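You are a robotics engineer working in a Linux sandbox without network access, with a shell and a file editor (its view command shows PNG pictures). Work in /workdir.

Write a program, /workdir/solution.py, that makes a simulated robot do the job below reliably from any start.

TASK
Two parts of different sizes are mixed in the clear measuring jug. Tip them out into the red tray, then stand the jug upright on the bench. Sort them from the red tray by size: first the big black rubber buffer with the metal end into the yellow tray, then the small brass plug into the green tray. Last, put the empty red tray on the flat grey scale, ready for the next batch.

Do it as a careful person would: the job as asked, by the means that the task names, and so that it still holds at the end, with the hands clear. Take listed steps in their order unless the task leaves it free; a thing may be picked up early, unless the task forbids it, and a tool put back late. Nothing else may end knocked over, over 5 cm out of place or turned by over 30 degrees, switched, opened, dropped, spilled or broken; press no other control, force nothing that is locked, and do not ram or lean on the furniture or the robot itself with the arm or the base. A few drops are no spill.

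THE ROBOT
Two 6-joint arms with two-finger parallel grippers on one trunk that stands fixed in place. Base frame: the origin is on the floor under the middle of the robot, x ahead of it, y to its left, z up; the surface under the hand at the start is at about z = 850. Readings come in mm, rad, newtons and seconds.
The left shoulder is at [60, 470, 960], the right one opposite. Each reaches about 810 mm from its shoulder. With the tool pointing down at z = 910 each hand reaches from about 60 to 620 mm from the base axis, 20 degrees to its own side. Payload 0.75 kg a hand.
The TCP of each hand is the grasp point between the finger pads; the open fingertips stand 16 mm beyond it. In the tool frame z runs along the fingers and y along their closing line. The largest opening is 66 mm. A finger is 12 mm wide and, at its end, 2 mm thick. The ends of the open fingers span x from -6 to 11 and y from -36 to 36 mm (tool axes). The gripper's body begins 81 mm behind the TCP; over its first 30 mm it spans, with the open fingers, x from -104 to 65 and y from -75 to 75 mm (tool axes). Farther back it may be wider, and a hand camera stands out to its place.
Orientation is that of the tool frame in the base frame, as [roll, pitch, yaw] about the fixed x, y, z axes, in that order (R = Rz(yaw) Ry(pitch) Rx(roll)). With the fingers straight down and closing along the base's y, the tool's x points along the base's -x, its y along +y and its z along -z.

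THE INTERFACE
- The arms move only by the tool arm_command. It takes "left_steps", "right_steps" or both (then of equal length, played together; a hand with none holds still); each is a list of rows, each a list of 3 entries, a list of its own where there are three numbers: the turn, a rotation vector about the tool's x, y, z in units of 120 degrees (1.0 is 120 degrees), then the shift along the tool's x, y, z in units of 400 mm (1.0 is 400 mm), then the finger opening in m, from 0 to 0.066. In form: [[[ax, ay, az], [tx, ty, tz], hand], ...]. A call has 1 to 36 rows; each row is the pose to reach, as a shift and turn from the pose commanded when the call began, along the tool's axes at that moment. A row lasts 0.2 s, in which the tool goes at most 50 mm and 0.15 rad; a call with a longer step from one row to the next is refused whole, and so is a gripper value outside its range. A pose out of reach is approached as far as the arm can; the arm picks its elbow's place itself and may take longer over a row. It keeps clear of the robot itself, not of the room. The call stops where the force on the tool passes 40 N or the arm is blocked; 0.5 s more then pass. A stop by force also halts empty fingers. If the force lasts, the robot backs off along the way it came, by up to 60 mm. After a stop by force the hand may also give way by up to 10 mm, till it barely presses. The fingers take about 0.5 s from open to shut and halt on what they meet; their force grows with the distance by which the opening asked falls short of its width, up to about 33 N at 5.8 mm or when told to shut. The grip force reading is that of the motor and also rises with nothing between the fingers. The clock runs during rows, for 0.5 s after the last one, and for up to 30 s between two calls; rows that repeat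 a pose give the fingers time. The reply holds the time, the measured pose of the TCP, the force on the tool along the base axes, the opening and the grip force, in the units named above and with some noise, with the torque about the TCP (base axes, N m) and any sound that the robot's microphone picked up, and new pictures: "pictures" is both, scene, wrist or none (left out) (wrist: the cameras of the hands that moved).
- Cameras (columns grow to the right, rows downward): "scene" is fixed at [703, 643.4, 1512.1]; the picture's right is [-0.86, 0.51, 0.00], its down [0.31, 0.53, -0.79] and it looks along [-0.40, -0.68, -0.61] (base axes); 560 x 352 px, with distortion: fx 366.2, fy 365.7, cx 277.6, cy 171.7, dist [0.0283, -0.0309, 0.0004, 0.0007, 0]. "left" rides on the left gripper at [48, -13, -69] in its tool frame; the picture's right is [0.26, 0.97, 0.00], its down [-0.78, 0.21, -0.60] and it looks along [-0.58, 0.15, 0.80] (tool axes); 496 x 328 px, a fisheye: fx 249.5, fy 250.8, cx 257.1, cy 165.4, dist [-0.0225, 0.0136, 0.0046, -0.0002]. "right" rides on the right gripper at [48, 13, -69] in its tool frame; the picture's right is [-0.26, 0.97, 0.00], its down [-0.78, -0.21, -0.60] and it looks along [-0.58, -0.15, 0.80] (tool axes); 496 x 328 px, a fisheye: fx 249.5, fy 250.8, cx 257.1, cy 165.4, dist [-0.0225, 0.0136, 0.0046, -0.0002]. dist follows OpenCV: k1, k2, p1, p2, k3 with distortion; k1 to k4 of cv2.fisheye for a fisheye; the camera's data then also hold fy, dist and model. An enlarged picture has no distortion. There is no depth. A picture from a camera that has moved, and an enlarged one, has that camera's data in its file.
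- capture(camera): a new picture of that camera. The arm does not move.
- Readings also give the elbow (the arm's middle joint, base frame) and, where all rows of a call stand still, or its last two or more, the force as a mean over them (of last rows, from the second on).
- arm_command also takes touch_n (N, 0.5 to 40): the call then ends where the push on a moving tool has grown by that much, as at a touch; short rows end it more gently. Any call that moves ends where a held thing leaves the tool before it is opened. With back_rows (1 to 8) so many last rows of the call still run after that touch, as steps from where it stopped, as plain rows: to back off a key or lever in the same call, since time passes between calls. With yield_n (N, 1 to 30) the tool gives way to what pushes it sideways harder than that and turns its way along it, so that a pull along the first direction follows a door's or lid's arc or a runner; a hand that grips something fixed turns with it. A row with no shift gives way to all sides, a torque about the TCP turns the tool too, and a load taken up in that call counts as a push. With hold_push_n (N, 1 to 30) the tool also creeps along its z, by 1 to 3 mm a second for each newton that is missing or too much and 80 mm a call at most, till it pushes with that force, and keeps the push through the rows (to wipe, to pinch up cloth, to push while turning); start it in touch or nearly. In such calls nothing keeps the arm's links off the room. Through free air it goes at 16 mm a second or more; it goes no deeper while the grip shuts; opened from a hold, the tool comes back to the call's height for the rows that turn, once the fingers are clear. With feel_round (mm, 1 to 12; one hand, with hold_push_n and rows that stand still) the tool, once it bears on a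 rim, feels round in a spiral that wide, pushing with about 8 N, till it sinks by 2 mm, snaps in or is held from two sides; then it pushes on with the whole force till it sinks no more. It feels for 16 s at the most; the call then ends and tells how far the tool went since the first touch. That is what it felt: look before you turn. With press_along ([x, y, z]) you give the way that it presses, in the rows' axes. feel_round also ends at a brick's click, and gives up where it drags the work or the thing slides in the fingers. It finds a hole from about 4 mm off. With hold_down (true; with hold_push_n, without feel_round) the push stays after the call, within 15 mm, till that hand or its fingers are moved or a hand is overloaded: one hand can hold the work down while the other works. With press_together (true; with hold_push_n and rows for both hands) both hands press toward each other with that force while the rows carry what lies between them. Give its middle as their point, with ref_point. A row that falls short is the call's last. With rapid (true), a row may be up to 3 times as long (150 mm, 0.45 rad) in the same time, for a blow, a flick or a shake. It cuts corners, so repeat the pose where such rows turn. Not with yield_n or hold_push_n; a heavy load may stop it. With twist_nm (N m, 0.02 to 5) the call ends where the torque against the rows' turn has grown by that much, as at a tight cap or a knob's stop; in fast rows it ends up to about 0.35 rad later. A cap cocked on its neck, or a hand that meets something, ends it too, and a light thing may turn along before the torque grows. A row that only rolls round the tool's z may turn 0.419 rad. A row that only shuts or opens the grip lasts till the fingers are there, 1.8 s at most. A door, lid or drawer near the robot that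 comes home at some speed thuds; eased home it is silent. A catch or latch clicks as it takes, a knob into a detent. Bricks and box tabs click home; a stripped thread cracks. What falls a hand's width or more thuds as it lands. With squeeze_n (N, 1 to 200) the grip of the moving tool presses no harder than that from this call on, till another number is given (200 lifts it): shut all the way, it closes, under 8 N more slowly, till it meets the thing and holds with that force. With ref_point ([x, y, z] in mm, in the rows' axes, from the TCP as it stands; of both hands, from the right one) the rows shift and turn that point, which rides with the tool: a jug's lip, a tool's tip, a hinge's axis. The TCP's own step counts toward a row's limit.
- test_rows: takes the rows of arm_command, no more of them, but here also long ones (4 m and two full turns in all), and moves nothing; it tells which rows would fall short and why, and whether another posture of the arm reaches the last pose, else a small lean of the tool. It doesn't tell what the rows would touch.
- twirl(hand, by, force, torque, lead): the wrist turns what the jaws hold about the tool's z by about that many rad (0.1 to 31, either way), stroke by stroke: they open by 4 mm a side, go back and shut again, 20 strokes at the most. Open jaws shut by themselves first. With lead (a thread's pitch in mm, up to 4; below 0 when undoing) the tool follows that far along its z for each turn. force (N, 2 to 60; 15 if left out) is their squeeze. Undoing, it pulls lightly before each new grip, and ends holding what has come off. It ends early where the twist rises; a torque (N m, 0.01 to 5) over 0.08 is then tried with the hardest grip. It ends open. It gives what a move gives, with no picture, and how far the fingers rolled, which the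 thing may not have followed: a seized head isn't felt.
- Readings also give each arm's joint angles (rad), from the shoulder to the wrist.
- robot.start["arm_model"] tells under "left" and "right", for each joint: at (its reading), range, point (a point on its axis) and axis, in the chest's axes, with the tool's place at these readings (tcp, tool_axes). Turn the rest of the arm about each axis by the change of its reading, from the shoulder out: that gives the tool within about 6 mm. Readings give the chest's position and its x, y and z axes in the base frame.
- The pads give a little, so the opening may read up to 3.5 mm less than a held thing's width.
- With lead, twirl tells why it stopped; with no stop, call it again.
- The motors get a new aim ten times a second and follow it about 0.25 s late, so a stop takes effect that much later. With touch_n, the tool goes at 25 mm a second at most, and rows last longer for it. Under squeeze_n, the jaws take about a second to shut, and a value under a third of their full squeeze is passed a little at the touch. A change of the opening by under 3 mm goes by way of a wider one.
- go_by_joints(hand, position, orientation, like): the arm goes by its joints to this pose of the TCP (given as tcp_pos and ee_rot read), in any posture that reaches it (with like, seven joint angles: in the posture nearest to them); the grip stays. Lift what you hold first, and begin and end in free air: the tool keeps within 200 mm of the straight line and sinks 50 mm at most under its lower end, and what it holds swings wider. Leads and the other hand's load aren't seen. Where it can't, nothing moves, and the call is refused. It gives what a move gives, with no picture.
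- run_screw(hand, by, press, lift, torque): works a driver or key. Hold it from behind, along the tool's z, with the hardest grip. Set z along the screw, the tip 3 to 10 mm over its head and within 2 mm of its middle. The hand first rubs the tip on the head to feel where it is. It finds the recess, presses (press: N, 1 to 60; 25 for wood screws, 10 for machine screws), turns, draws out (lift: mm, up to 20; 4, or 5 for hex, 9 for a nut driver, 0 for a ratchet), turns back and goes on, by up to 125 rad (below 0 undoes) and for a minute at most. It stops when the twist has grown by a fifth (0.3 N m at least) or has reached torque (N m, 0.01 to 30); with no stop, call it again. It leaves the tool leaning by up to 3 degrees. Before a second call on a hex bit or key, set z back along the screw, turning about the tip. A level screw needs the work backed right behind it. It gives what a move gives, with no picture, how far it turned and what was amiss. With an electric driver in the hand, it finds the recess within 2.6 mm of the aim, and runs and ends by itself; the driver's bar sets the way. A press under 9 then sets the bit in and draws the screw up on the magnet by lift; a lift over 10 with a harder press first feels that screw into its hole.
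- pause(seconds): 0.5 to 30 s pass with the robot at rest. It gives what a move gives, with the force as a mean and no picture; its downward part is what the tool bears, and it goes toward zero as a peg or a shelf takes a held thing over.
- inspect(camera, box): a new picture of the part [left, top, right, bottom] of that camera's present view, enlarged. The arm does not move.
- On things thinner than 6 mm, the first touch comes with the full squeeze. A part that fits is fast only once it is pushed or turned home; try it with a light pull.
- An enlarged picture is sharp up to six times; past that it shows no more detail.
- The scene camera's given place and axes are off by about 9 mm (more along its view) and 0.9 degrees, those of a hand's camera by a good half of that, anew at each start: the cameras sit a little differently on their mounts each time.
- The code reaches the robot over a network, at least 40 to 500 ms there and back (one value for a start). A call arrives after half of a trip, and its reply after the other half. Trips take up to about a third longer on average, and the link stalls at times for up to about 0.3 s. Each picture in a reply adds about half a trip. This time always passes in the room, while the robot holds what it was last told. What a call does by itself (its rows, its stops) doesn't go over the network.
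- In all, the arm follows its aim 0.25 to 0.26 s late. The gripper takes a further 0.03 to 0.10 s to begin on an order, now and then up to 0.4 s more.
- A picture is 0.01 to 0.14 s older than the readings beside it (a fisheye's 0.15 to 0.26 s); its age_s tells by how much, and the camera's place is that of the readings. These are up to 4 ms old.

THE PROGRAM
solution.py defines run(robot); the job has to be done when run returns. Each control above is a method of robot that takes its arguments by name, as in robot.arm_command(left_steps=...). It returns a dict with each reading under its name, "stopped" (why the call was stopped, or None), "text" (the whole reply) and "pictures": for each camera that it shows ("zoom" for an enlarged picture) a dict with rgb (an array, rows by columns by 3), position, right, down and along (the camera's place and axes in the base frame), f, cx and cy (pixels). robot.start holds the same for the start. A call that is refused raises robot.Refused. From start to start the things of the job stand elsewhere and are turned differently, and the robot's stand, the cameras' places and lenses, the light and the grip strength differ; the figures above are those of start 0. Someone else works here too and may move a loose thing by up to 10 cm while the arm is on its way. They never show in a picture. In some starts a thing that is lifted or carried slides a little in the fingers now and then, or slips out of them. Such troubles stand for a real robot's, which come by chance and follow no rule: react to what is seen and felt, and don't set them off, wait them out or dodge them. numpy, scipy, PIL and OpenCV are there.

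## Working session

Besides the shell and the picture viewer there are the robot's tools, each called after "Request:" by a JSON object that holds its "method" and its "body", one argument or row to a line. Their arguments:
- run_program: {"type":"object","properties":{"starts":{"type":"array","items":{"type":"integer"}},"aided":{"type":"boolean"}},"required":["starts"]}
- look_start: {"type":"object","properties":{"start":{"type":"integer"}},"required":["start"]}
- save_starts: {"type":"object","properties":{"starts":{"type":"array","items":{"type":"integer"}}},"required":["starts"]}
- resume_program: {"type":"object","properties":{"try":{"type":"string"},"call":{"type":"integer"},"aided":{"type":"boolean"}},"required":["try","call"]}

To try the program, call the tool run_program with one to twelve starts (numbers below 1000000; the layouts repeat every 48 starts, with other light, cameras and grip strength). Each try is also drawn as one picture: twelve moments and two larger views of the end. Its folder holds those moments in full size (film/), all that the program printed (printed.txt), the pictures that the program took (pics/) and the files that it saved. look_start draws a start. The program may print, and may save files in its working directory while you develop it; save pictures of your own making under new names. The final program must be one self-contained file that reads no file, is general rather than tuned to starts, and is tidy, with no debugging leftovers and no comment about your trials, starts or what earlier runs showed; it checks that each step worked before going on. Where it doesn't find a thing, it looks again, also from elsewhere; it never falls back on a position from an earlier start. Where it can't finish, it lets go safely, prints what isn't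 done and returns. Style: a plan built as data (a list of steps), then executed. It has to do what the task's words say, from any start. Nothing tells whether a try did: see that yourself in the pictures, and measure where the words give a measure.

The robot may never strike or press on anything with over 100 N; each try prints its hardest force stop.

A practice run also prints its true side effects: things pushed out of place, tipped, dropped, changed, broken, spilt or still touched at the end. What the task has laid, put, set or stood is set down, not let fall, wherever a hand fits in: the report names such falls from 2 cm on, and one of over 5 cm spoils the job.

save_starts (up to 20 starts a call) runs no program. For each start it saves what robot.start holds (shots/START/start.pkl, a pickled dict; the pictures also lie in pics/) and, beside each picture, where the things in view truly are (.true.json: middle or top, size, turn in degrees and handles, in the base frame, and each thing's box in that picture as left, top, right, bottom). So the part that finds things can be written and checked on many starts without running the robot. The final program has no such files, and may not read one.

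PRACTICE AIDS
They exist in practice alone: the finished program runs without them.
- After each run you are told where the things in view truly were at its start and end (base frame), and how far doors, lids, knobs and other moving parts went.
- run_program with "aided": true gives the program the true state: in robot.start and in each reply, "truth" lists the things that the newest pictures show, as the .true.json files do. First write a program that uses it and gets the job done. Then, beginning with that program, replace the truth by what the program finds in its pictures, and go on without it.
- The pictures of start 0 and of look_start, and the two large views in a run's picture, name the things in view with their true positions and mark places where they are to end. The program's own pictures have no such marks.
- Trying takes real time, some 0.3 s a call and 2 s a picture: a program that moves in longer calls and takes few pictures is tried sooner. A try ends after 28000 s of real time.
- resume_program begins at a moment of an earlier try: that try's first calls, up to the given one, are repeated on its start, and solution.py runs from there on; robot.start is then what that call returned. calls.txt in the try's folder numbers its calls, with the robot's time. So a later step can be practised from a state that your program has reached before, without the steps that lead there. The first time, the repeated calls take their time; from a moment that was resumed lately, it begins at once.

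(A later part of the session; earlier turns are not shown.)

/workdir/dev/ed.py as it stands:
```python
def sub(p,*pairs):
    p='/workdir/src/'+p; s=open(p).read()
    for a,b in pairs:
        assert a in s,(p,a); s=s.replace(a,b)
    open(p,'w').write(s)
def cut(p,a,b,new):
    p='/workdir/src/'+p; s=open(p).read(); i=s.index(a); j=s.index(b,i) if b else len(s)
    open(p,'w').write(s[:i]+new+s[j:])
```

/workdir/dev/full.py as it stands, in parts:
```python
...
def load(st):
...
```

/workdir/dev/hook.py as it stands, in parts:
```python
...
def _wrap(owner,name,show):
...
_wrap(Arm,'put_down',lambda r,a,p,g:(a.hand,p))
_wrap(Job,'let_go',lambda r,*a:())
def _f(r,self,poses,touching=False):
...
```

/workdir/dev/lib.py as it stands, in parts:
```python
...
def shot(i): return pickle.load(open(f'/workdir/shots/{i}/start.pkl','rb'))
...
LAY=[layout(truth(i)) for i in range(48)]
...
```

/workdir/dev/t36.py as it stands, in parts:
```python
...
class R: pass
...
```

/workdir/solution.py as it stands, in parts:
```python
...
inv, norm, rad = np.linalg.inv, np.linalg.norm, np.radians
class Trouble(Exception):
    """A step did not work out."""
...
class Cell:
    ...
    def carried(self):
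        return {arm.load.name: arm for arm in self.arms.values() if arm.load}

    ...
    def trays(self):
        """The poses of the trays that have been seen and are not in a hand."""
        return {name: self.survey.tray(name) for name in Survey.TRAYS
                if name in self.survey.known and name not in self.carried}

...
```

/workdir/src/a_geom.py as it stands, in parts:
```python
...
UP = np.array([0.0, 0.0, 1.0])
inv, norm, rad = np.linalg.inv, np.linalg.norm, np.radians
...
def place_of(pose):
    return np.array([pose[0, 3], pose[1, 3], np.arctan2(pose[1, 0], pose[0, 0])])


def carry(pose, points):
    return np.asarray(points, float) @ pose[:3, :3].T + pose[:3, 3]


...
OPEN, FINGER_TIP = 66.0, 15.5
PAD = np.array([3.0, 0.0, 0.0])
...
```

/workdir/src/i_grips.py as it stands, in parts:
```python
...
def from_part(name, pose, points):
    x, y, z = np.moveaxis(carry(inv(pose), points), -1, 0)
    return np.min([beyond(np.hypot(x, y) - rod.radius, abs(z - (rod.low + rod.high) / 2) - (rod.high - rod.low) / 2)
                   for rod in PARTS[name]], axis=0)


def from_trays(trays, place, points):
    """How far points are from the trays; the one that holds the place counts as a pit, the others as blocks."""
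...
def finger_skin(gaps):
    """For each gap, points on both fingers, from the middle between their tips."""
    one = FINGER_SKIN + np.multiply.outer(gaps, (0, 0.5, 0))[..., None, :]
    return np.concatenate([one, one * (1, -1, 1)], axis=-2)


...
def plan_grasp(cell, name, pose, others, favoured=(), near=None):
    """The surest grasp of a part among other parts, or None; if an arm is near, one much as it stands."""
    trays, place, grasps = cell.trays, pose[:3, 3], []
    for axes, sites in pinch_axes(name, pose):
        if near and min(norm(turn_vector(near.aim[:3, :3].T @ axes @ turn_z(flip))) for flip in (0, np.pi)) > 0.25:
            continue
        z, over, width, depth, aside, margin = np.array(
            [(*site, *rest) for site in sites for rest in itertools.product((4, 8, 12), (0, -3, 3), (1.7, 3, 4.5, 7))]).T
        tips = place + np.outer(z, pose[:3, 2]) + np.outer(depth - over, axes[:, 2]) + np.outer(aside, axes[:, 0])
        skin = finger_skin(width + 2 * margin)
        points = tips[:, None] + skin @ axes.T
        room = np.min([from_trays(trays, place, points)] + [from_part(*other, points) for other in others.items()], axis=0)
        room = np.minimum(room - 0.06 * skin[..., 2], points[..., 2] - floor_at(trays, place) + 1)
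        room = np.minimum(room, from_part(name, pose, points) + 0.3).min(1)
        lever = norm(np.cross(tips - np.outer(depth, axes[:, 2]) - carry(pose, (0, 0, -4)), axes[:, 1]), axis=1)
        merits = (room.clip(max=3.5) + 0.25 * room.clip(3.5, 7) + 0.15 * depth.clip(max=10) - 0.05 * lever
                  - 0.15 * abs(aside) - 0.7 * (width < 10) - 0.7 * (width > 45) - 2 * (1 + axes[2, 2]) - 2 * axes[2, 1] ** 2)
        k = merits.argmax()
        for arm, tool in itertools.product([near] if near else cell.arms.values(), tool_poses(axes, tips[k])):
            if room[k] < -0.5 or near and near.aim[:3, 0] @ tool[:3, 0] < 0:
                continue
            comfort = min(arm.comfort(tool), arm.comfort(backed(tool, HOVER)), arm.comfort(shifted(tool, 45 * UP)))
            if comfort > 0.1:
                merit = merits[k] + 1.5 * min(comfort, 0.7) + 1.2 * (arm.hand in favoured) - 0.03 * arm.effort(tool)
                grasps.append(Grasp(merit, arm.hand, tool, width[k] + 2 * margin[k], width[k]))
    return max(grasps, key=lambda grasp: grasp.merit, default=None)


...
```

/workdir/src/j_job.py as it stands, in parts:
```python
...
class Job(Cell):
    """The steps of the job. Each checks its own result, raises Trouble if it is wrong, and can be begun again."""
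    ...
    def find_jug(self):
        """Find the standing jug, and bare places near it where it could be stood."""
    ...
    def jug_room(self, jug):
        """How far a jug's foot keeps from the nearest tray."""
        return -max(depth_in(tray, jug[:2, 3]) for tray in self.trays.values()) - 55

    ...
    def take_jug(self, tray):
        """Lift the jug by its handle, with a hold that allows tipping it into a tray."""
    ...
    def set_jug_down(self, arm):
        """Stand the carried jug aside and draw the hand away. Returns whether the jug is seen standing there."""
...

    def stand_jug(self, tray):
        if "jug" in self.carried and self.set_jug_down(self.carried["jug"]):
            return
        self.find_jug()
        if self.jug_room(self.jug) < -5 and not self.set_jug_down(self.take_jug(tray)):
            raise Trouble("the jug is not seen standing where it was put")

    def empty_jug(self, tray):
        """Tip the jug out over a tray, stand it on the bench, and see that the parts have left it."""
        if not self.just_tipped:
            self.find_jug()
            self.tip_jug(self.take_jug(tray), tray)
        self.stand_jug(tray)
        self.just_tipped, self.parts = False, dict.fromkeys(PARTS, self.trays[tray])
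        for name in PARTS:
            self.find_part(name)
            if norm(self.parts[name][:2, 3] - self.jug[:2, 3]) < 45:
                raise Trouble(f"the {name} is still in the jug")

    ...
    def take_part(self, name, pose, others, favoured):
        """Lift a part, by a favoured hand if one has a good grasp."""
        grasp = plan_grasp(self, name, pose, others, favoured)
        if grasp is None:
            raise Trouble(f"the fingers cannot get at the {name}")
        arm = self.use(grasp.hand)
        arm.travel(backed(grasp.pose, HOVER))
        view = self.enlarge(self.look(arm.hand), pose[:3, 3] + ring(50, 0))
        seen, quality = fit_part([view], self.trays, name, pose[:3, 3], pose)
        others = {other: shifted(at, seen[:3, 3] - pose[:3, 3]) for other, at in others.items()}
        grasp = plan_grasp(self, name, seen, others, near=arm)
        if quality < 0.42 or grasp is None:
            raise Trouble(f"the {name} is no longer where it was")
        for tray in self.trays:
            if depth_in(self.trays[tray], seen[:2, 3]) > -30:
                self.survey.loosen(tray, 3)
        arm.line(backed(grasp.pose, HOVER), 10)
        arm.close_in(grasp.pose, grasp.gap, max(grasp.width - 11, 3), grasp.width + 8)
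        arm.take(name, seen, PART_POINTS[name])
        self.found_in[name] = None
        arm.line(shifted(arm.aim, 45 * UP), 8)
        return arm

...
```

```bash
cd /workdir/dev && cat o0.txt o1.txt; top -bn1 | head -12; env | grep -i "omp\|blas"
```

```text
0 [ 15. 150.   0.] [257, 260, 117] l7.3 l6.7 l7.7 l7.0 l6.8 l0.2
2 [ 15. 150.   0.] [224, 236, 96] l7.7 l6.9 r7.6 l3.0 l6.2 l7.3
4 [ 15. 150.   0.] [223, 228, 119] r6.7 r6.8 l7.1 l6.6 l6.6 r6.5
6 [ 15. 150.   0.] [230, 320, 71] r6.0 r6.8 r5.9 r7.4 r7.6 NONE
8 [ 15.  150.    0.2] [270, 235, 71] r5.6 l1.0 l7.7 l7.2 r5.1 l6.5
10 [ 15. 150.   0.] [222, 275, 110] l7.3 l7.4 l6.8 r5.8 l6.6 l6.6
12 [ 15. 150.   0.] [227, 317, 74] l6.0 l6.5 l5.6 l7.6 l6.5 l2.0
14 [ 15. 150.   0.] [208, 248, 96] l5.9 l7.5 l7.7 l7.5 l7.7 l6.5
16 [ 15. 150.   0.] [214, 230, 87] l6.5 l6.6 l5.9 l5.7 l5.9 l6.6
18 [ 15. 150.   0.] [252, 258, 104] l7.3 l6.9 l6.0 l7.3 l7.3 l7.2
20 [ 15. 150.   0.] [209, 295, 124] r6.3 l7.5 r5.6 l7.5 r7.7 l1.7
22 [ 15. 150.   0.] [198, 319, 127] l3.9 r7.2 r5.4 r7.5 l6.8 r6.7
24 [ 15. 150.   0.] [261, 266, 88] l6.3 l6.0 l5.4 l6.6 r5.5 r2.7
26 [ 15. 150.   0.] [214, 285, 97] r6.0 l6.2 l7.7 r6.9 l6.4 r7.5
28 [ 15. 150.   0.] [237, 292, 105] l7.3 r6.5 l7.4 l7.0 l7.7 l6.5
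30 [ 15. 150.   0.] [232, 276, 101] r5.8 r7.0 r7.6 r6.4 r6.4 l5.9
32 [ 15. 150.   0.] [171, 235, 77] l6.9 l3.4 r7.1 r4.2 l6.8 r6.0
34 [ 15. 150.   0.] [264, 270, 141] l7.7 l7.2 l5.6 l7.5 l7.0 l7.5
36 [ 15. 150.   0.] [226, 281, 123] r5.5 r0.2 r5.4 r7.3 r6.4 r1.0
38 [ 15. 150.   0.] [259, 252, 116] r7.1 r2.4 r7.7 r7.5 r6.0 r6.7
40 [ 15. 150.   0.] [249, 260, 88] l7.3 l7.2 l6.2 l3.3 l6.5 l7.5
1 [ 15. 150.   0.] [258, 296, 113] l5.7 l7.4 l7.2 l6.2 l7.7 l5.8
3 [ 15. 150.   0.] [181, 252, 92] r5.7 r6.5 r7.7 r6.5 r6.5 l7.0
5 [ 15. 150.   0.] [233, 240, 100] l6.0 r7.2 r6.7 r6.8 r7.7 r7.3
7 [ 15. 150.   0.] [214, 342, 68] r5.9 l7.3 l7.0 l4.7 l7.1 l6.6
9 [ 15. 150.   0.] [241, 247, 87] r7.2 r6.6 r5.4 r7.1 r5.1 r6.0
11 [ 15. 150.   0.] [217, 267, 101] l6.0 l6.8 l7.7 l6.4 l6.6 l6.8
13 [ 15. 150.   0.] [246, 373, 139] l7.4 NONE l7.7 l6.6 l5.9 l6.6
15 [ 15. 150.   0.] [223, 283, 128] l6.0 l5.2 l7.7 r7.2 l6.0 l6.6
17 [ 15.  150.    0.4] [199, 227, 92] l5.4 l6.4 l5.9 l7.2 l5.4 l7.2
19 [ 15. 150.   0.] [193, 243, 90] l6.0 r7.4 r5.5 r7.2 r6.6 l6.6
21 [ 15. 150.   0.] [214, 294, 85] l7.7 r6.6 r6.5 l7.5 l6.1 l7.2
23 [ 15. 150.   0.] [201, 254, 105] l5.9 r6.9 l6.1 l6.1 l7.1 l6.6
25 [ 15. 150.   0.] [254, 288, 95] l6.0 l6.1 l6.8 l6.4 l7.7 l6.0
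27 [ 15. 150.   0.] [214, 280, 115] l5.0 l6.5 l6.0 l7.5 l5.5 l7.5
29 [ 15. 150.   0.] [212, 290, 105] r5.4 l7.1 r5.5 l7.2 r6.2 r7.4
31 [ 15. 150.   0.] [226, 258, 116] r5.9 r7.4 r5.2 NONE r5.9 r5.8
33 [ 15. 150.   0.] [199, 242, 114] l6.0 l6.4 l5.4 l7.3 l7.7 l6.7
35 [ 15. 150.   0.] [270, 248, 105] r7.4 r6.8 r5.5 l3.2 r7.0 l5.3
37 [ 15. 150.   0.] [199, 287, 84] r5.9 r6.7 r6.0 r6.2 r7.7 r7.1
39 [ 15. 150.   0.] [215, 310, 105] l6.8 r7.2 r5.4 r6.7 r6.0 r6.2
41 [ 15. 150.   0.] [211, 277, 97] l3.5 r7.5 l7.7 l6.8 l7.7 l6.3
top - 21:44:11 up  3:42,  0 users,  load average: 2.10, 1.88, 1.45
Tasks: 76 total, 3 running, 73 sleep, 0 d-sleep, 0 stopped, 0 zombie
%Cpu(s): 89.4 us, 10.6 sy,  0.0 ni,  0.0 id,  0.0 wa,  0.0 hi,  0.0 si,  0.0 st 
MiB Mem :   3987.3 total,   3330.1 free,    472.2 used,    410.1 buff/cache     
MiB Swap:      0.0 total,      0.0 free,      0.0 used.   3515.1 avail Mem 

  PID USER      PR  NI    VIRT    RES    SHR S  %CPU  %MEM     TIME+ COMMAND
 4888 agent     20   0  496432 109796  46220 R  97.7   2.7   9:21.91 python3.13
 4887 agent     20   0  496456 109752  46160 R  83.7   2.7   9:20.64 python3.13
    1 root      10 -10   67568  13272   9836 S   4.7   0.3   1:27.06 process_a+
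  439 root      20   0   22092  16384   5536 S   4.7   0.4   5:12.20 python3.13
 4000 root      20   0       0      0      0 I   4.7   0.0   0:29.76 kdamond.0
```

```bash
cd /workdir/dev && sleep 75; python - <<'E'
from ed import *
sub('i_grips.py',('(0, -3, 3), (1.7, 3, 4.5, 7)','(0, -3, 3), (1.2, 2, 3.2, 4.5, 7)'),('room[k] < -0.5','room[k] < -2.5'))
E
cat > t37.py <<'E'
from t36 import *
rng=np.random.default_rng(0)
for i,n,T,jug,pose,o,m in pickle.load(open('bad0.pkl','rb'))+pickle.load(open('bad1.pkl','rb')):
    r=R(); r.start=shot(i); c=Job(r); S=c.survey; l=LAY[i]
    for t in S.TRAYS: S.state[S.SLOTS[t]]=l[t]; S.known.add(t)
    S.state[S.SLOTS['red']]=place_of(T); c.jug=jug
    g=plan_grasp(c,n,pose,o); L=inv(T)@pose
    s=''
    if g:
        pts=carry(g.pose,finger_skin(g.gap)+PAD+FINGER_TIP*UP); G=inv(T)@g.pose
        s='m %.1f gap %.1f w %.0f wall %.1f part %.1f'%(g.merit,g.gap,g.width,from_trays(c.trays,pose[:3,3],pts).min(),from_part(n,pose,pts).min())+' along %s closing %s'%(G[:3,2],G[:3,1])
    print(i,n,m and round(m,1),L[:3,3].round(),L[:3,2],s)
E
python t37.py
```

```text
0 plug 0.2 [-68.  42.  19.] [ 0.  0. -1.] m 0.5 gap 33.4 w 31 wall -1.2 part 1.2 along [-0.19  0.19 -0.96] closing [-0.71 -0.71 -0.  ]
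6 plug None [-64.  43.  21.] [-0.99  0.07  0.14] m 1.9 gap 32.4 w 30 wall -0.7 part 1.2 along [-0.15 -0.13 -0.98] closing [-0.99  0.07  0.14]
8 plug 1.0 [66. 42. 19.] [ 0.  0. -1.] m 1.2 gap 33.4 w 31 wall -0.8 part 1.1 along [ 0.38  0.37 -0.85] closing [-0.7   0.72 -0.  ]
36 plug 0.2 [-68. -41.  19.] [ 0. -0. -1.] m 0.2 gap 33.4 w 31 wall -1.6 part 1.3 along [-0.1  -0.1  -0.99] closing [ 0.69 -0.73  0.  ]
36 plug 1.0 [63. 41. 21.] [-0.95  0.29  0.14] m 1.1 gap 33.4 w 31 wall -0.6 part 1.1 along [ 0.32  0.41 -0.85] closing [0.32 0.8  0.51]
13 plug None [-63.  42.  22.] [0.96 0.23 0.14] m 0.5 gap 26.4 w 24 wall -1.2 part -1.5 along [ 0.03  0.4  -0.92] closing [ 0.26 -0.89 -0.38]
31 plug None [68. 41. 19.] [-0. -0. -1.] m 0.5 gap 33.4 w 31 wall -1.2 part 1.2 along [ 0.22  0.17 -0.96] closing [-0.63  0.78 -0.  ]
```

```bash
cd /workdir/dev && python - <<'E'
from ed import *
cut('j_job.py','    def stand_jug','    def empty_jug','''    def make_room(self, place):
        """Stand the jug farther off if it is near a place."""
        if norm(self.jug[:2, 3] - place[:2]) < 260:
            self.find_jug()
            if not self.set_jug_down(self.take_jug("red")):
                raise Trouble("the jug is not seen standing where it was put")

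    def stand_jug(self):
        if not ("jug" in self.carried and self.set_jug_down(self.carried["jug"])):
            self.find_jug()
        if self.jug_room(self.jug) < -5:
            self.make_room(self.jug[:2, 3])

''')
sub('j_job.py',('self.stand_jug(tray)','self.stand_jug()'),
('''        if grasp is None:
            raise Trouble(f"the fingers cannot''','''        if grasp is None:
            self.make_room(pose[:2, 3])
            raise Trouble(f"the fingers cannot'''),
('''is None:
            raise Trouble(f"no hand can bring''','''is None:
            self.make_room(self.trays[name][:2, 3])
            raise Trouble(f"no hand can bring'''))
sub('../dev/hook.py',("_wrap(Job,'let_go'","_wrap(None,'bare_spots',lambda r,v,j:(len(r),max([p[1]-j[1,3] for p in r],default=0)))\n_wrap(Job,'let_go'"))
E
cat mk.sh; sh mk.sh; python -c "import ast;ast.parse(open('/workdir/solution.py').read())"
```

```text
#!/bin/sh
cd /workdir; cat src/[a-y]_*.py "$@" dev/hook.py > solution.py; python -c "import ast;ast.parse(open('/workdir/solution.py').read())"; date
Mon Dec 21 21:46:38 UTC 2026
```

Request:
{"method": "run_program", "body": {
  "starts": [7,14,16,17,18,20,21,22],
  "aided": true
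}}

```text
start 7: the program ran to its end; ended at 304 s after 139 calls; force stops 0; side effects: none; picture: runs/013_start7/film.png
truly, at the start (base frame, mm): measuring jug middle [253.0, 235.0, 922.0], turned -90.0 degrees; parts tray middle [276.0, 20.0, 867.0], turned -8.0 degrees; packing top top [600.0, 95.0, 850.0], turned -90.0 degrees; rubber buffer middle [253.0, 230.0, 879.0], turned -90.0 degrees; parts tray middle [427.0, 213.0, 867.0], turned 118.0 degrees; brass plug middle [253.0, 270.0, 869.0], turned -90.0 degrees; parts tray middle [540.0, -54.0, 867.0], turned -1.0 degrees; flat scale pan top [311.0, -200.0, 868.0], turned -90.0 degrees; emergency stop button middle [490.0, -475.0, 920.0], slid to 0.0 (shut 0.0, open 8.0); reset button middle [490.0, -543.0, 901.0], slid to -0.0 (shut 0.0, open 4.0); stop button middle [490.0, -611.0, 901.0], slid to -0.0 (shut 0.0, open 4.0); main switch middle [560.0, -475.0, 908.0], turned to 90.0 degrees (shut 0.0, open 90.0); roller direction switch middle [560.0, -543.0, 907.0], turned to 90.0 degrees (shut 0.0, open 90.0); start button middle [490.0, -679.0, 901.0], slid to -0.0 (shut 0.0, open 4.0); flat scale tare button middle [207.0, -255.0, 869.0], slid to -0.0 (shut 0.0, open 2.0); mode switch middle [560.0, -611.0, 907.0], turned to 0.0 degrees (shut 0.0, open 90.0)
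truly, at the end (base frame, mm): measuring jug middle [270.0, 330.0, 922.0], turned -90.0 degrees; parts tray middle [310.0, -200.0, 885.0], turned -91.0 degrees; packing top top [600.0, 95.0, 850.0], turned -90.0 degrees; rubber buffer middle [433.0, 191.0, 874.0], turned 115.0 degrees; parts tray middle [427.0, 213.0, 867.0], turned 117.0 degrees; brass plug middle [552.0, -34.0, 867.0], turned 88.0 degrees; parts tray middle [540.0, -54.0, 867.0], turned -1.0 degrees; flat scale pan top [311.0, -200.0, 868.0], turned -90.0 degrees; emergency stop button middle [490.0, -475.0, 920.0], slid to 0.0 (shut 0.0, open 8.0); sponge middle [223.0, 600.0, 866.0]; reset button middle [490.0, -543.0, 901.0], slid to -0.0 (shut 0.0, open 4.0); spray bottle middle [510.0, 630.0, 985.0], turned -70.0 degrees; flat scale tare button middle [207.0, -255.0, 869.0], slid to -0.0 (shut 0.0, open 2.0); stop button middle [490.0, -611.0, 901.0], slid to -0.0 (shut 0.0, open 4.0); microfibre cloth middle [515.0, 494.0, 862.0]; main switch middle [560.0, -475.0, 908.0], turned to 90.0 degrees (shut 0.0, open 90.0)
truly, parts that move: emergency stop button slides from 0 (shut) to 8 (open) mm: 0 at the start, 0 to 0 on the way, 0 at the end; reset button slides from 0 (shut) to 4 (open) mm: -0 at the start, -0 to -0 on the way, -0 at the end; stop button slides from 0 (shut) to 4 (open) mm: -0 at the start, -0 to -0 on the way, -0 at the end; main switch turns from 0 (shut) to 90 (open) degrees: 90 at the start, 90 to 90 on the way, 90 at the end; roller direction switch turns from 0 (shut) to 90 (open) degrees: 90 at the start, 90 to 90 on the way, 90 at the end; start button slides from 0 (shut) to 4 (open) mm: -0 at the start, -0 to -0 on the way, -0 at the end; flat scale tare button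 slides from 0 (shut) to 2 (open) mm: -0 at the start, -0 to -0 on the way, -0 at the end; mode switch turns from 0 (shut) to 90 (open) degrees: 0 at the start, 0 to 0 on the way, 0 at the end
Done.

start 14: the program ran to its end; ended at 312 s after 138 calls; force stops 0; side effects: none; picture: runs/013_start14/film.png
truly, at the start (base frame, mm): measuring jug middle [373.0, 235.0, 922.0], turned -90.0 degrees; parts tray middle [308.0, 3.0, 867.0], turned -156.0 degrees; packing top top [600.0, 95.0, 850.0], turned -90.0 degrees; rubber buffer middle [373.0, 230.0, 879.0], turned -90.0 degrees; parts tray middle [570.0, 212.0, 867.0], turned 173.0 degrees; brass plug middle [373.0, 270.0, 869.0], turned -90.0 degrees; parts tray middle [583.0, 0.0, 867.0], turned -90.0 degrees; flat scale pan top [431.0, -200.0, 868.0], turned -90.0 degrees; emergency stop button middle [490.0, -475.0, 920.0], slid to 0.0 (shut 0.0, open 8.0); reset button middle [490.0, -543.0, 901.0], slid to -0.0 (shut 0.0, open 4.0); stop button middle [490.0, -611.0, 901.0], slid to -0.0 (shut 0.0, open 4.0); main switch middle [560.0, -475.0, 908.0], turned to 90.0 degrees (shut 0.0, open 90.0); flat scale tare button middle [327.0, -255.0, 869.0], slid to -0.0 (shut 0.0, open 2.0); roller direction switch middle [560.0, -543.0, 907.0], turned to 90.0 degrees (shut 0.0, open 90.0); start button middle [490.0, -679.0, 901.0], slid to -0.0 (shut 0.0, open 4.0); mode switch middle [560.0, -611.0, 907.0], turned to 0.0 degrees (shut 0.0, open 90.0)
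truly, at the end (base frame, mm): measuring jug middle [389.0, 385.0, 922.0], turned -90.0 degrees; parts tray middle [431.0, -201.0, 885.0], turned 89.0 degrees; packing top top [600.0, 95.0, 850.0], turned -90.0 degrees; rubber buffer middle [569.0, 206.0, 874.0], turned -30.0 degrees; parts tray middle [570.0, 212.0, 867.0], turned 173.0 degrees; brass plug middle [568.0, 18.0, 867.0], turned 145.0 degrees; parts tray middle [583.0, 0.0, 867.0], turned -90.0 degrees; flat scale pan top [431.0, -200.0, 868.0], turned -90.0 degrees; emergency stop button middle [490.0, -475.0, 920.0], slid to 0.0 (shut 0.0, open 8.0); sponge middle [343.0, 600.0, 866.0]; reset button middle [490.0, -543.0, 901.0], slid to -0.0 (shut 0.0, open 4.0); flat scale tare button middle [327.0, -255.0, 869.0], slid to -0.0 (shut 0.0, open 2.0); stop button middle [490.0, -611.0, 901.0], slid to -0.0 (shut 0.0, open 4.0); main switch middle [560.0, -475.0, 908.0], turned to 90.0 degrees (shut 0.0, open 90.0); microfibre cloth middle [515.0, 494.0, 862.0]; roller direction switch middle [560.0, -543.0, 907.0], turned to 90.0 degrees (shut 0.0, open 90.0)
truly, parts that move: emergency stop button slides from 0 (shut) to 8 (open) mm: 0 at the start, 0 to 0 on the way, 0 at the end; reset button slides from 0 (shut) to 4 (open) mm: -0 at the start, -0 to -0 on the way, -0 at the end; stop button slides from 0 (shut) to 4 (open) mm: -0 at the start, -0 to -0 on the way, -0 at the end; main switch turns from 0 (shut) to 90 (open) degrees: 90 at the start, 90 to 90 on the way, 90 at the end; flat scale tare button slides from 0 (shut) to 2 (open) mm: -0 at the start, -0 to -0 on the way, -0 at the end; roller direction switch turns from 0 (shut) to 90 (open) degrees: 90 at the start, 90 to 90 on the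 way, 90 at the end; start button slides from 0 (shut) to 4 (open) mm: -0 at the start, -0 to -0 on the way, -0 at the end; mode switch turns from 0 (shut) to 90 (open) degrees: 0 at the start, 0 to 0 on the way, 0 at the end
Done.

start 16: the program ran to its end; ended at 330 s after 140 calls; force stops 0; side effects: none; picture: runs/013_start16/film.png
truly, at the start (base frame, mm): measuring jug middle [256.0, 235.0, 922.0], turned -90.0 degrees; parts tray middle [276.0, 0.0, 867.0], turned -90.0 degrees; packing top top [600.0, 95.0, 850.0], turned -90.0 degrees; rubber buffer middle [256.0, 230.0, 879.0], turned -90.0 degrees; parts tray middle [443.0, 197.0, 867.0], turned 0.0 degrees; brass plug middle [256.0, 270.0, 869.0], turned -90.0 degrees; parts tray middle [448.0, 39.0, 867.0], turned 12.0 degrees; flat scale pan top [314.0, -200.0, 868.0], turned -90.0 degrees; emergency stop button middle [490.0, -475.0, 920.0], slid to 0.0 (shut 0.0, open 8.0); reset button middle [490.0, -543.0, 901.0], slid to -0.0 (shut 0.0, open 4.0); stop button middle [490.0, -611.0, 901.0], slid to -0.0 (shut 0.0, open 4.0); main switch middle [560.0, -475.0, 908.0], turned to 90.0 degrees (shut 0.0, open 90.0); roller direction switch middle [560.0, -543.0, 907.0], turned to 90.0 degrees (shut 0.0, open 90.0); flat scale tare button middle [210.0, -255.0, 869.0], slid to -0.0 (shut 0.0, open 2.0); start button middle [490.0, -679.0, 901.0], slid to -0.0 (shut 0.0, open 4.0); mode switch middle [560.0, -611.0, 907.0], turned to 0.0 degrees (shut 0.0, open 90.0)
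truly, at the end (base frame, mm): measuring jug middle [274.0, 386.0, 922.0], turned -92.0 degrees; parts tray middle [283.0, 23.0, 867.0], turned -89.0 degrees; packing top top [600.0, 95.0, 850.0], turned -90.0 degrees; rubber buffer middle [328.0, 131.0, 875.0], turned 17.0 degrees; parts tray middle [443.0, 197.0, 867.0], turned 0.0 degrees; brass plug middle [305.0, 89.0, 867.0], turned 4.0 degrees; parts tray middle [448.0, 39.0, 867.0], turned 12.0 degrees; flat scale pan top [314.0, -200.0, 868.0], turned -90.0 degrees; emergency stop button middle [490.0, -475.0, 920.0], slid to 0.0 (shut 0.0, open 8.0); reset button middle [490.0, -543.0, 901.0], slid to -0.0 (shut 0.0, open 4.0); spray bottle middle [510.0, 630.0, 985.0], turned -70.0 degrees; stop button middle [490.0, -611.0, 901.0], slid to -0.0 (shut 0.0, open 4.0); flat scale tare button middle [210.0, -255.0, 869.0], slid to -0.0 (shut 0.0, open 2.0); microfibre cloth middle [515.0, 494.0, 862.0]; main switch middle [560.0, -475.0, 908.0], turned to 90.0 degrees (shut 0.0, open 90.0); roller direction switch middle [560.0, -543.0, 907.0], turned to 90.0 degrees (shut 0.0, open 90.0)
truly, parts that move: emergency stop button slides from 0 (shut) to 8 (open) mm: 0 at the start, 0 to 0 on the way, 0 at the end; reset button slides from 0 (shut) to 4 (open) mm: -0 at the start, -0 to -0 on the way, -0 at the end; stop button slides from 0 (shut) to 4 (open) mm: -0 at the start, -0 to -0 on the way, -0 at the end; main switch turns from 0 (shut) to 90 (open) degrees: 90 at the start, 90 to 90 on the way, 90 at the end; roller direction switch turns from 0 (shut) to 90 (open) degrees: 90 at the start, 90 to 90 on the way, 90 at the end; flat scale tare button slides from 0 (shut) to 2 (open) mm: -0 at the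 start, -0 to -0 on the way, -0 at the end; start button slides from 0 (shut) to 4 (open) mm: -0 at the start, -0 to -0 on the way, -0 at the end; mode switch turns from 0 (shut) to 90 (open) degrees: 0 at the start, 0 to 0 on the way, 0 at the end
Could not have the buffer in the red tray: the buffer is no longer where it was.
Could not have the buffer in the red tray: the buffer is no longer where it was.
Could not have the buffer in the red tray: the buffer is no longer where it was.
Could not have the buffer in the red tray: the buffer is no longer where it was.
Could not have the buffer in the red tray: the buffer is no longer where it was.
Not done: have the buffer in the red tray; have the plug in the red tray; put the buffer into the yellow tray; put the plug into the green tray; put the red tray on the scale; take the hands clear.

start 17: the program ran to its end; ended at 302 s after 138 calls; force stops 0; side effects: none; picture: runs/013_start17/film.png
truly, at the start (base frame, mm): measuring jug middle [445.0, 285.0, 922.0], turned -90.0 degrees; parts tray middle [383.0, 81.0, 867.0], turned -168.0 degrees; packing top top [650.0, 145.0, 850.0], turned -90.0 degrees; rubber buffer middle [445.0, 280.0, 879.0], turned -90.0 degrees; parts tray middle [615.0, 220.0, 867.0], turned 8.0 degrees; brass plug middle [445.0, 320.0, 869.0], turned -90.0 degrees; parts tray middle [586.0, 54.0, 867.0], turned -10.0 degrees; flat scale pan top [501.0, -150.0, 869.0], turned -91.0 degrees; emergency stop button middle [540.0, -425.0, 920.0], slid to 0.0 (shut 0.0, open 8.0); reset button middle [540.0, -493.0, 901.0], slid to -0.0 (shut 0.0, open 4.0); stop button middle [540.0, -561.0, 901.0], slid to -0.0 (shut 0.0, open 4.0); start button middle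 [540.0, -629.0, 901.0], slid to -0.0 (shut 0.0, open 4.0); roller direction switch middle [610.0, -493.0, 907.0], turned to 90.0 degrees (shut 0.0, open 90.0); main switch middle [610.0, -425.0, 908.0], turned to 90.0 degrees (shut 0.0, open 90.0); flat scale tare button middle [396.0, -203.0, 869.0], slid to -0.0 (shut 0.0, open 2.0); mode switch middle [610.0, -561.0, 907.0], turned to 0.0 degrees (shut 0.0, open 90.0)
truly, at the end (base frame, mm): measuring jug middle [464.0, 439.0, 922.0], turned -70.0 degrees; parts tray middle [499.0, -151.0, 887.0], turned 89.0 degrees; packing top top [650.0, 145.0, 850.0], turned -90.0 degrees; rubber buffer middle [602.0, 230.0, 874.0], turned -127.0 degrees; parts tray middle [612.0, 219.0, 867.0], turned 8.0 degrees; brass plug middle [593.0, 42.0, 867.0], turned 150.0 degrees; parts tray middle [586.0, 54.0, 867.0], turned -10.0 degrees; flat scale pan top [501.0, -150.0, 869.0], turned -91.0 degrees; emergency stop button middle [540.0, -425.0, 920.0], slid to 0.0 (shut 0.0, open 8.0); sponge middle [415.0, 650.0, 866.0]; reset button middle [540.0, -493.0, 901.0], slid to -0.0 (shut 0.0, open 4.0); stop button middle [540.0, -561.0, 901.0], slid to -0.0 (shut 0.0, open 4.0); start button middle [540.0, -629.0, 901.0], slid to -0.0 (shut 0.0, open 4.0); flat scale tare button middle [396.0, -203.0, 869.0], slid to -0.0 (shut 0.0, open 2.0); spray bottle middle [560.0, 680.0, 985.0], turned -70.0 degrees; roller direction switch middle [610.0, -493.0, 907.0], turned to 90.0 degrees (shut 0.0, open 90.0)
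truly, parts that move: emergency stop button slides from 0 (shut) to 8 (open) mm: 0 at the start, 0 to 0 on the way, 0 at the end; reset button slides from 0 (shut) to 4 (open) mm: -0 at the start, -0 to -0 on the way, -0 at the end; stop button slides from 0 (shut) to 4 (open) mm: -0 at the start, -0 to -0 on the way, -0 at the end; start button slides from 0 (shut) to 4 (open) mm: -0 at the start, -0 to -0 on the way, -0 at the end; roller direction switch turns from 0 (shut) to 90 (open) degrees: 90 at the start, 90 to 90 on the way, 90 at the end; main switch turns from 0 (shut) to 90 (open) degrees: 90 at the start, 90 to 90 on the way, 90 at the end; flat scale tare button slides from 0 (shut) to 2 (open) mm: -0 at the start, -0 to -0 on the way, -0 at the end; mode switch turns from 0 (shut) to 90 (open) degrees: 0 at the start, 0 to 0 on the way, 0 at the end
Done.

start 18: the program ran to its end; ended at 448 s after 178 calls; force stops 0; side effects: none; picture: runs/013_start18/film.png
truly, at the start (base frame, mm): measuring jug middle [384.0, 235.0, 922.0], turned -90.0 degrees; parts tray middle [301.0, 0.0, 867.0], turned 166.0 degrees; packing top top [600.0, 95.0, 850.0], turned -90.0 degrees; rubber buffer middle [384.0, 230.0, 879.0], turned -90.0 degrees; parts tray middle [554.0, 198.0, 867.0], turned 70.0 degrees; brass plug middle [384.0, 270.0, 869.0], turned -90.0 degrees; parts tray middle [540.0, 4.0, 867.0], turned 14.0 degrees; flat scale pan top [442.0, -200.0, 869.0], turned -90.0 degrees; flat scale tare button middle [338.0, -255.0, 869.0], slid to -0.0 (shut 0.0, open 2.0); flat scale middle [424.0, -200.0, 860.0], turned -90.0 degrees
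truly, at the end (base frame, mm): measuring jug middle [399.0, 389.0, 922.0], turned -95.0 degrees; parts tray middle [441.0, -201.0, 887.0], turned 89.0 degrees; packing top top [600.0, 95.0, 850.0], turned -90.0 degrees; rubber buffer middle [545.0, 171.0, 874.0], turned -1.0 degrees; parts tray middle [554.0, 198.0, 867.0], turned 71.0 degrees; brass plug middle [554.0, -13.0, 867.0], turned 17.0 degrees; parts tray middle [540.0, 4.0, 867.0], turned 14.0 degrees; flat scale pan top [442.0, -200.0, 869.0], turned -90.0 degrees; emergency stop button middle [490.0, -475.0, 920.0], slid to 0.0 (shut 0.0, open 8.0); sponge middle [354.0, 600.0, 866.0]; reset button middle [490.0, -543.0, 901.0], slid to -0.0 (shut 0.0, open 4.0); stop button middle [490.0, -611.0, 901.0], slid to -0.0 (shut 0.0, open 4.0); flat scale tare button middle [338.0, -255.0, 869.0], slid to -0.0 (shut 0.0, open 2.0); main switch middle [560.0, -475.0, 908.0], turned to 90.0 degrees (shut 0.0, open 90.0); roller direction switch middle [560.0, -543.0, 907.0], turned to 90.0 degrees (shut 0.0, open 90.0); start button middle [490.0, -679.0, 901.0], slid to -0.0 (shut 0.0, open 4.0)
truly, parts that move: flat scale tare button slides from 0 (shut) to 2 (open) mm: -0 at the start, -0 to -0 on the way, -0 at the end; emergency stop button slides from 0 (shut) to 8 (open) mm: 0 at the start, 0 to 0 on the way, 0 at the end; reset button slides from 0 (shut) to 4 (open) mm: -0 at the start, -0 to -0 on the way, -0 at the end; stop button slides from 0 (shut) to 4 (open) mm: -0 at the start, -0 to -0 on the way, -0 at the end; main switch turns from 0 (shut) to 90 (open) degrees: 90 at the start, 90 to 90 on the way, 90 at the end; roller direction switch turns from 0 (shut) to 90 (open) degrees: 90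 at the start, 90 to 90 on the way, 90 at the end; start button slides from 0 (shut) to 4 (open) mm: -0 at the start, -0 to -0 on the way, -0 at the end; mode switch turns from 0 (shut) to 90 (open) degrees: 0 at the start, 0 to 0 on the way, 0 at the end
Done.

start 20: the program ran to its end; ended at 437 s after 187 calls; force stops 0; side effects: none; picture: runs/013_start20/film.png
truly, at the start (base frame, mm): measuring jug middle [288.0, 235.0, 922.0], turned -90.0 degrees; parts tray middle [342.0, 7.0, 867.0], turned 98.0 degrees; packing top top [600.0, 95.0, 850.0], turned -90.0 degrees; rubber buffer middle [288.0, 230.0, 879.0], turned -90.0 degrees; parts tray middle [498.0, 190.0, 867.0], turned -90.0 degrees; brass plug middle [288.0, 270.0, 869.0], turned -90.0 degrees; parts tray middle [542.0, -22.0, 867.0], turned -74.0 degrees; flat scale pan top [346.0, -200.0, 868.0], turned -90.0 degrees; flat scale middle [328.0, -200.0, 859.0], turned -90.0 degrees; flat scale tare button middle [242.0, -255.0, 869.0], slid to -0.0 (shut 0.0, open 2.0); microfibre cloth middle [516.0, 494.0, 862.0]; sponge middle [258.0, 600.0, 866.0]; spray bottle trigger middle [498.0, 664.0, 1075.0], turned to -0.0 degrees (shut 0.0, open 20.0); spray bottle middle [510.0, 630.0, 985.0], turned -70.0 degrees
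truly, at the end (base frame, mm): measuring jug middle [302.0, 387.0, 922.0], turned -92.0 degrees; parts tray middle [349.0, -199.0, 885.0], turned 89.0 degrees; packing top top [600.0, 95.0, 850.0], turned -90.0 degrees; rubber buffer middle [535.0, 220.0, 873.0], turned 135.0 degrees; parts tray middle [512.0, 196.0, 867.0], turned -84.0 degrees; brass plug middle [549.0, -23.0, 869.0], turned 78.0 degrees; parts tray middle [542.0, -22.0, 867.0], turned -74.0 degrees; flat scale pan top [346.0, -200.0, 868.0], turned -90.0 degrees; spray bottle trigger middle [498.0, 664.0, 1075.0], turned to -0.0 degrees (shut 0.0, open 20.0); emergency stop button middle [490.0, -475.0, 920.0], slid to 0.0 (shut 0.0, open 8.0); sponge middle [258.0, 600.0, 866.0]; reset button middle [490.0, -543.0, 901.0], slid to -0.0 (shut 0.0, open 4.0); spray bottle middle [510.0, 630.0, 985.0], turned -70.0 degrees; stop button middle [490.0, -611.0, 901.0], slid to -0.0 (shut 0.0, open 4.0); flat scale tare button middle [242.0, -255.0, 869.0], slid to -0.0 (shut 0.0, open 2.0); main switch middle [560.0, -475.0, 908.0], turned to 90.0 degrees (shut 0.0, open 90.0)
truly, parts that move: flat scale tare button slides from 0 (shut) to 2 (open) mm: -0 at the start, -0 to -0 on the way, -0 at the end; spray bottle trigger turns from 0 (shut) to 20 (open) degrees: -0 at the start, -0 to -0 on the way, -0 at the end; emergency stop button slides from 0 (shut) to 8 (open) mm: 0 at the start, 0 to 0 on the way, 0 at the end; reset button slides from 0 (shut) to 4 (open) mm: -0 at the start, -0 to -0 on the way, -0 at the end; stop button slides from 0 (shut) to 4 (open) mm: -0 at the start, -0 to -0 on the way, -0 at the end; main switch turns from 0 (shut) to 90 (open) degrees: 90 at the start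, 90 to 90 on the way, 90 at the end; roller direction switch turns from 0 (shut) to 90 (open) degrees: 90 at the start, 90 to 90 on the way, 90 at the end; start button slides from 0 (shut) to 4 (open) mm: -0 at the start, -0 to -0 on the way, -0 at the end
Could not put the buffer into the yellow tray: the left fingers came down on something.
Done.

start 21: the program ran to its end; ended at 300 s after 139 calls; force stops 0; side effects: none; picture: runs/013_start21/film.png
truly, at the start (base frame, mm): measuring jug middle [268.0, 235.0, 922.0], turned -90.0 degrees; parts tray middle [288.0, 0.0, 867.0], turned -90.0 degrees; packing top top [600.0, 95.0, 850.0], turned -90.0 degrees; rubber buffer middle [268.0, 230.0, 879.0], turned -90.0 degrees; parts tray middle [446.0, 210.0, 867.0], turned 165.0 degrees; brass plug middle [268.0, 270.0, 869.0], turned -90.0 degrees; parts tray middle [525.0, -18.0, 867.0], turned -3.0 degrees; flat scale pan top [326.0, -200.0, 868.0], turned -90.0 degrees; emergency stop button middle [490.0, -475.0, 920.0], slid to 0.0 (shut 0.0, open 8.0); reset button middle [490.0, -543.0, 901.0], slid to -0.0 (shut 0.0, open 4.0); stop button middle [490.0, -611.0, 901.0], slid to -0.0 (shut 0.0, open 4.0); main switch middle [560.0, -475.0, 908.0], turned to 90.0 degrees (shut 0.0, open 90.0); roller direction switch middle [560.0, -543.0, 907.0], turned to 90.0 degrees (shut 0.0, open 90.0); flat scale tare button middle [222.0, -255.0, 869.0], slid to -0.0 (shut 0.0, open 2.0); start button middle [490.0, -679.0, 901.0], slid to -0.0 (shut 0.0, open 4.0); mode switch middle [560.0, -611.0, 907.0], turned to 0.0 degrees (shut 0.0, open 90.0)
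truly, at the end (base frame, mm): measuring jug middle [284.0, 300.0, 922.0], turned -91.0 degrees; parts tray middle [329.0, -200.0, 885.0], turned -90.0 degrees; packing top top [600.0, 95.0, 850.0], turned -90.0 degrees; rubber buffer middle [445.0, 208.0, 873.0], turned 56.0 degrees; parts tray middle [446.0, 210.0, 867.0], turned 165.0 degrees; brass plug middle [522.0, -21.0, 867.0], turned -156.0 degrees; parts tray middle [525.0, -18.0, 867.0], turned -3.0 degrees; flat scale pan top [326.0, -200.0, 868.0], turned -90.0 degrees; emergency stop button middle [490.0, -475.0, 920.0], slid to 0.0 (shut 0.0, open 8.0); reset button middle [490.0, -543.0, 901.0], slid to -0.0 (shut 0.0, open 4.0); flat scale tare button middle [222.0, -255.0, 869.0], slid to -0.0 (shut 0.0, open 2.0); stop button middle [490.0, -611.0, 901.0], slid to -0.0 (shut 0.0, open 4.0); main switch middle [560.0, -475.0, 908.0], turned to 90.0 degrees (shut 0.0, open 90.0); roller direction switch middle [560.0, -543.0, 907.0], turned to 90.0 degrees (shut 0.0, open 90.0); start button middle [490.0, -679.0, 901.0], slid to -0.0 (shut 0.0, open 4.0); flat scale middle [308.0, -200.0, 859.0], turned -90.0 degrees
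truly, parts that move: emergency stop button slides from 0 (shut) to 8 (open) mm: 0 at the start, 0 to 0 on the way, 0 at the end; reset button slides from 0 (shut) to 4 (open) mm: -0 at the start, -0 to -0 on the way, -0 at the end; stop button slides from 0 (shut) to 4 (open) mm: -0 at the start, -0 to -0 on the way, -0 at the end; main switch turns from 0 (shut) to 90 (open) degrees: 90 at the start, 90 to 90 on the way, 90 at the end; roller direction switch turns from 0 (shut) to 90 (open) degrees: 90 at the start, 90 to 90 on the way, 90 at the end; flat scale tare button slides from 0 (shut) to 2 (open) mm: -0 at the start, -0 to -0 on the way, -0 at the end; start button slides from 0 (shut) to 4 (open) mm: -0 at the start, -0 to -0 on the way, -0 at the end; mode switch turns from 0 (shut) to 90 (open) degrees: 0 at the start, 0 to 0 on the way, 0 at the end
Done.

start 22: the program ran to its end; ended at 299 s after 138 calls; force stops 0; side effects: none; picture: runs/013_start22/film.png
truly, at the start (base frame, mm): measuring jug middle [306.0, 185.0, 922.0], turned -90.0 degrees; parts tray middle [329.0, -49.0, 867.0], turned -110.0 degrees; packing top top [650.0, 45.0, 850.0], turned -90.0 degrees; rubber buffer middle [306.0, 180.0, 879.0], turned -90.0 degrees; parts tray middle [520.0, 162.0, 867.0], turned 74.0 degrees; brass plug middle [306.0, 220.0, 869.0], turned -90.0 degrees; parts tray middle [587.0, -68.0, 867.0], turned -114.0 degrees; flat scale pan top [364.0, -250.0, 868.0], turned -90.0 degrees; flat scale middle [346.0, -250.0, 859.0], turned -90.0 degrees; flat scale tare button middle [260.0, -305.0, 869.0], slid to -0.0 (shut 0.0, open 2.0)
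truly, at the end (base frame, mm): measuring jug middle [322.0, 339.0, 922.0], turned -92.0 degrees; parts tray middle [366.0, -249.0, 885.0], turned -91.0 degrees; packing top top [650.0, 45.0, 850.0], turned -90.0 degrees; rubber buffer middle [533.0, 168.0, 873.0], turned -58.0 degrees; parts tray middle [520.0, 162.0, 867.0], turned 73.0 degrees; brass plug middle [603.0, -68.0, 867.0], turned 112.0 degrees; parts tray middle [587.0, -68.0, 867.0], turned -114.0 degrees; flat scale pan top [364.0, -250.0, 868.0], turned -90.0 degrees; flat scale tare button middle [260.0, -305.0, 869.0], slid to -0.0 (shut 0.0, open 2.0); emergency stop button middle [540.0, -525.0, 920.0], slid to 0.0 (shut 0.0, open 8.0); flat scale middle [346.0, -250.0, 859.0], turned -90.0 degrees; reset button middle [540.0, -593.0, 901.0], slid to -0.0 (shut 0.0, open 4.0); stop button middle [540.0, -661.0, 901.0], slid to -0.0 (shut 0.0, open 4.0); main switch middle [610.0, -525.0, 908.0], turned to 90.0 degrees (shut 0.0, open 90.0); roller direction switch middle [610.0, -593.0, 907.0], turned to 90.0 degrees (shut 0.0, open 90.0); start button middle [540.0, -729.0, 901.0], slid to -0.0 (shut 0.0, open 4.0)
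truly, parts that move: flat scale tare button slides from 0 (shut) to 2 (open) mm: -0 at the start, -0 to -0 on the way, -0 at the end; emergency stop button slides from 0 (shut) to 8 (open) mm: 0 at the start, 0 to 0 on the way, 0 at the end; reset button slides from 0 (shut) to 4 (open) mm: -0 at the start, -0 to -0 on the way, -0 at the end; stop button slides from 0 (shut) to 4 (open) mm: -0 at the start, -0 to -0 on the way, -0 at the end; main switch turns from 0 (shut) to 90 (open) degrees: 90 at the start, 90 to 90 on the way, 90 at the end; roller direction switch turns from 0 (shut) to 90 (open) degrees: 90 at the start, 90 to 90 on the way, 90 at the end; start button slides from 0 (shut) to 4 (open) mm: -0 at the start, -0 to -0 on the way, -0 at the end; spray bottle trigger turns from 0 (shut) to 20 (open) degrees: -0 at the start, -0 to -0 on the way, -0 at the end
Done.
```

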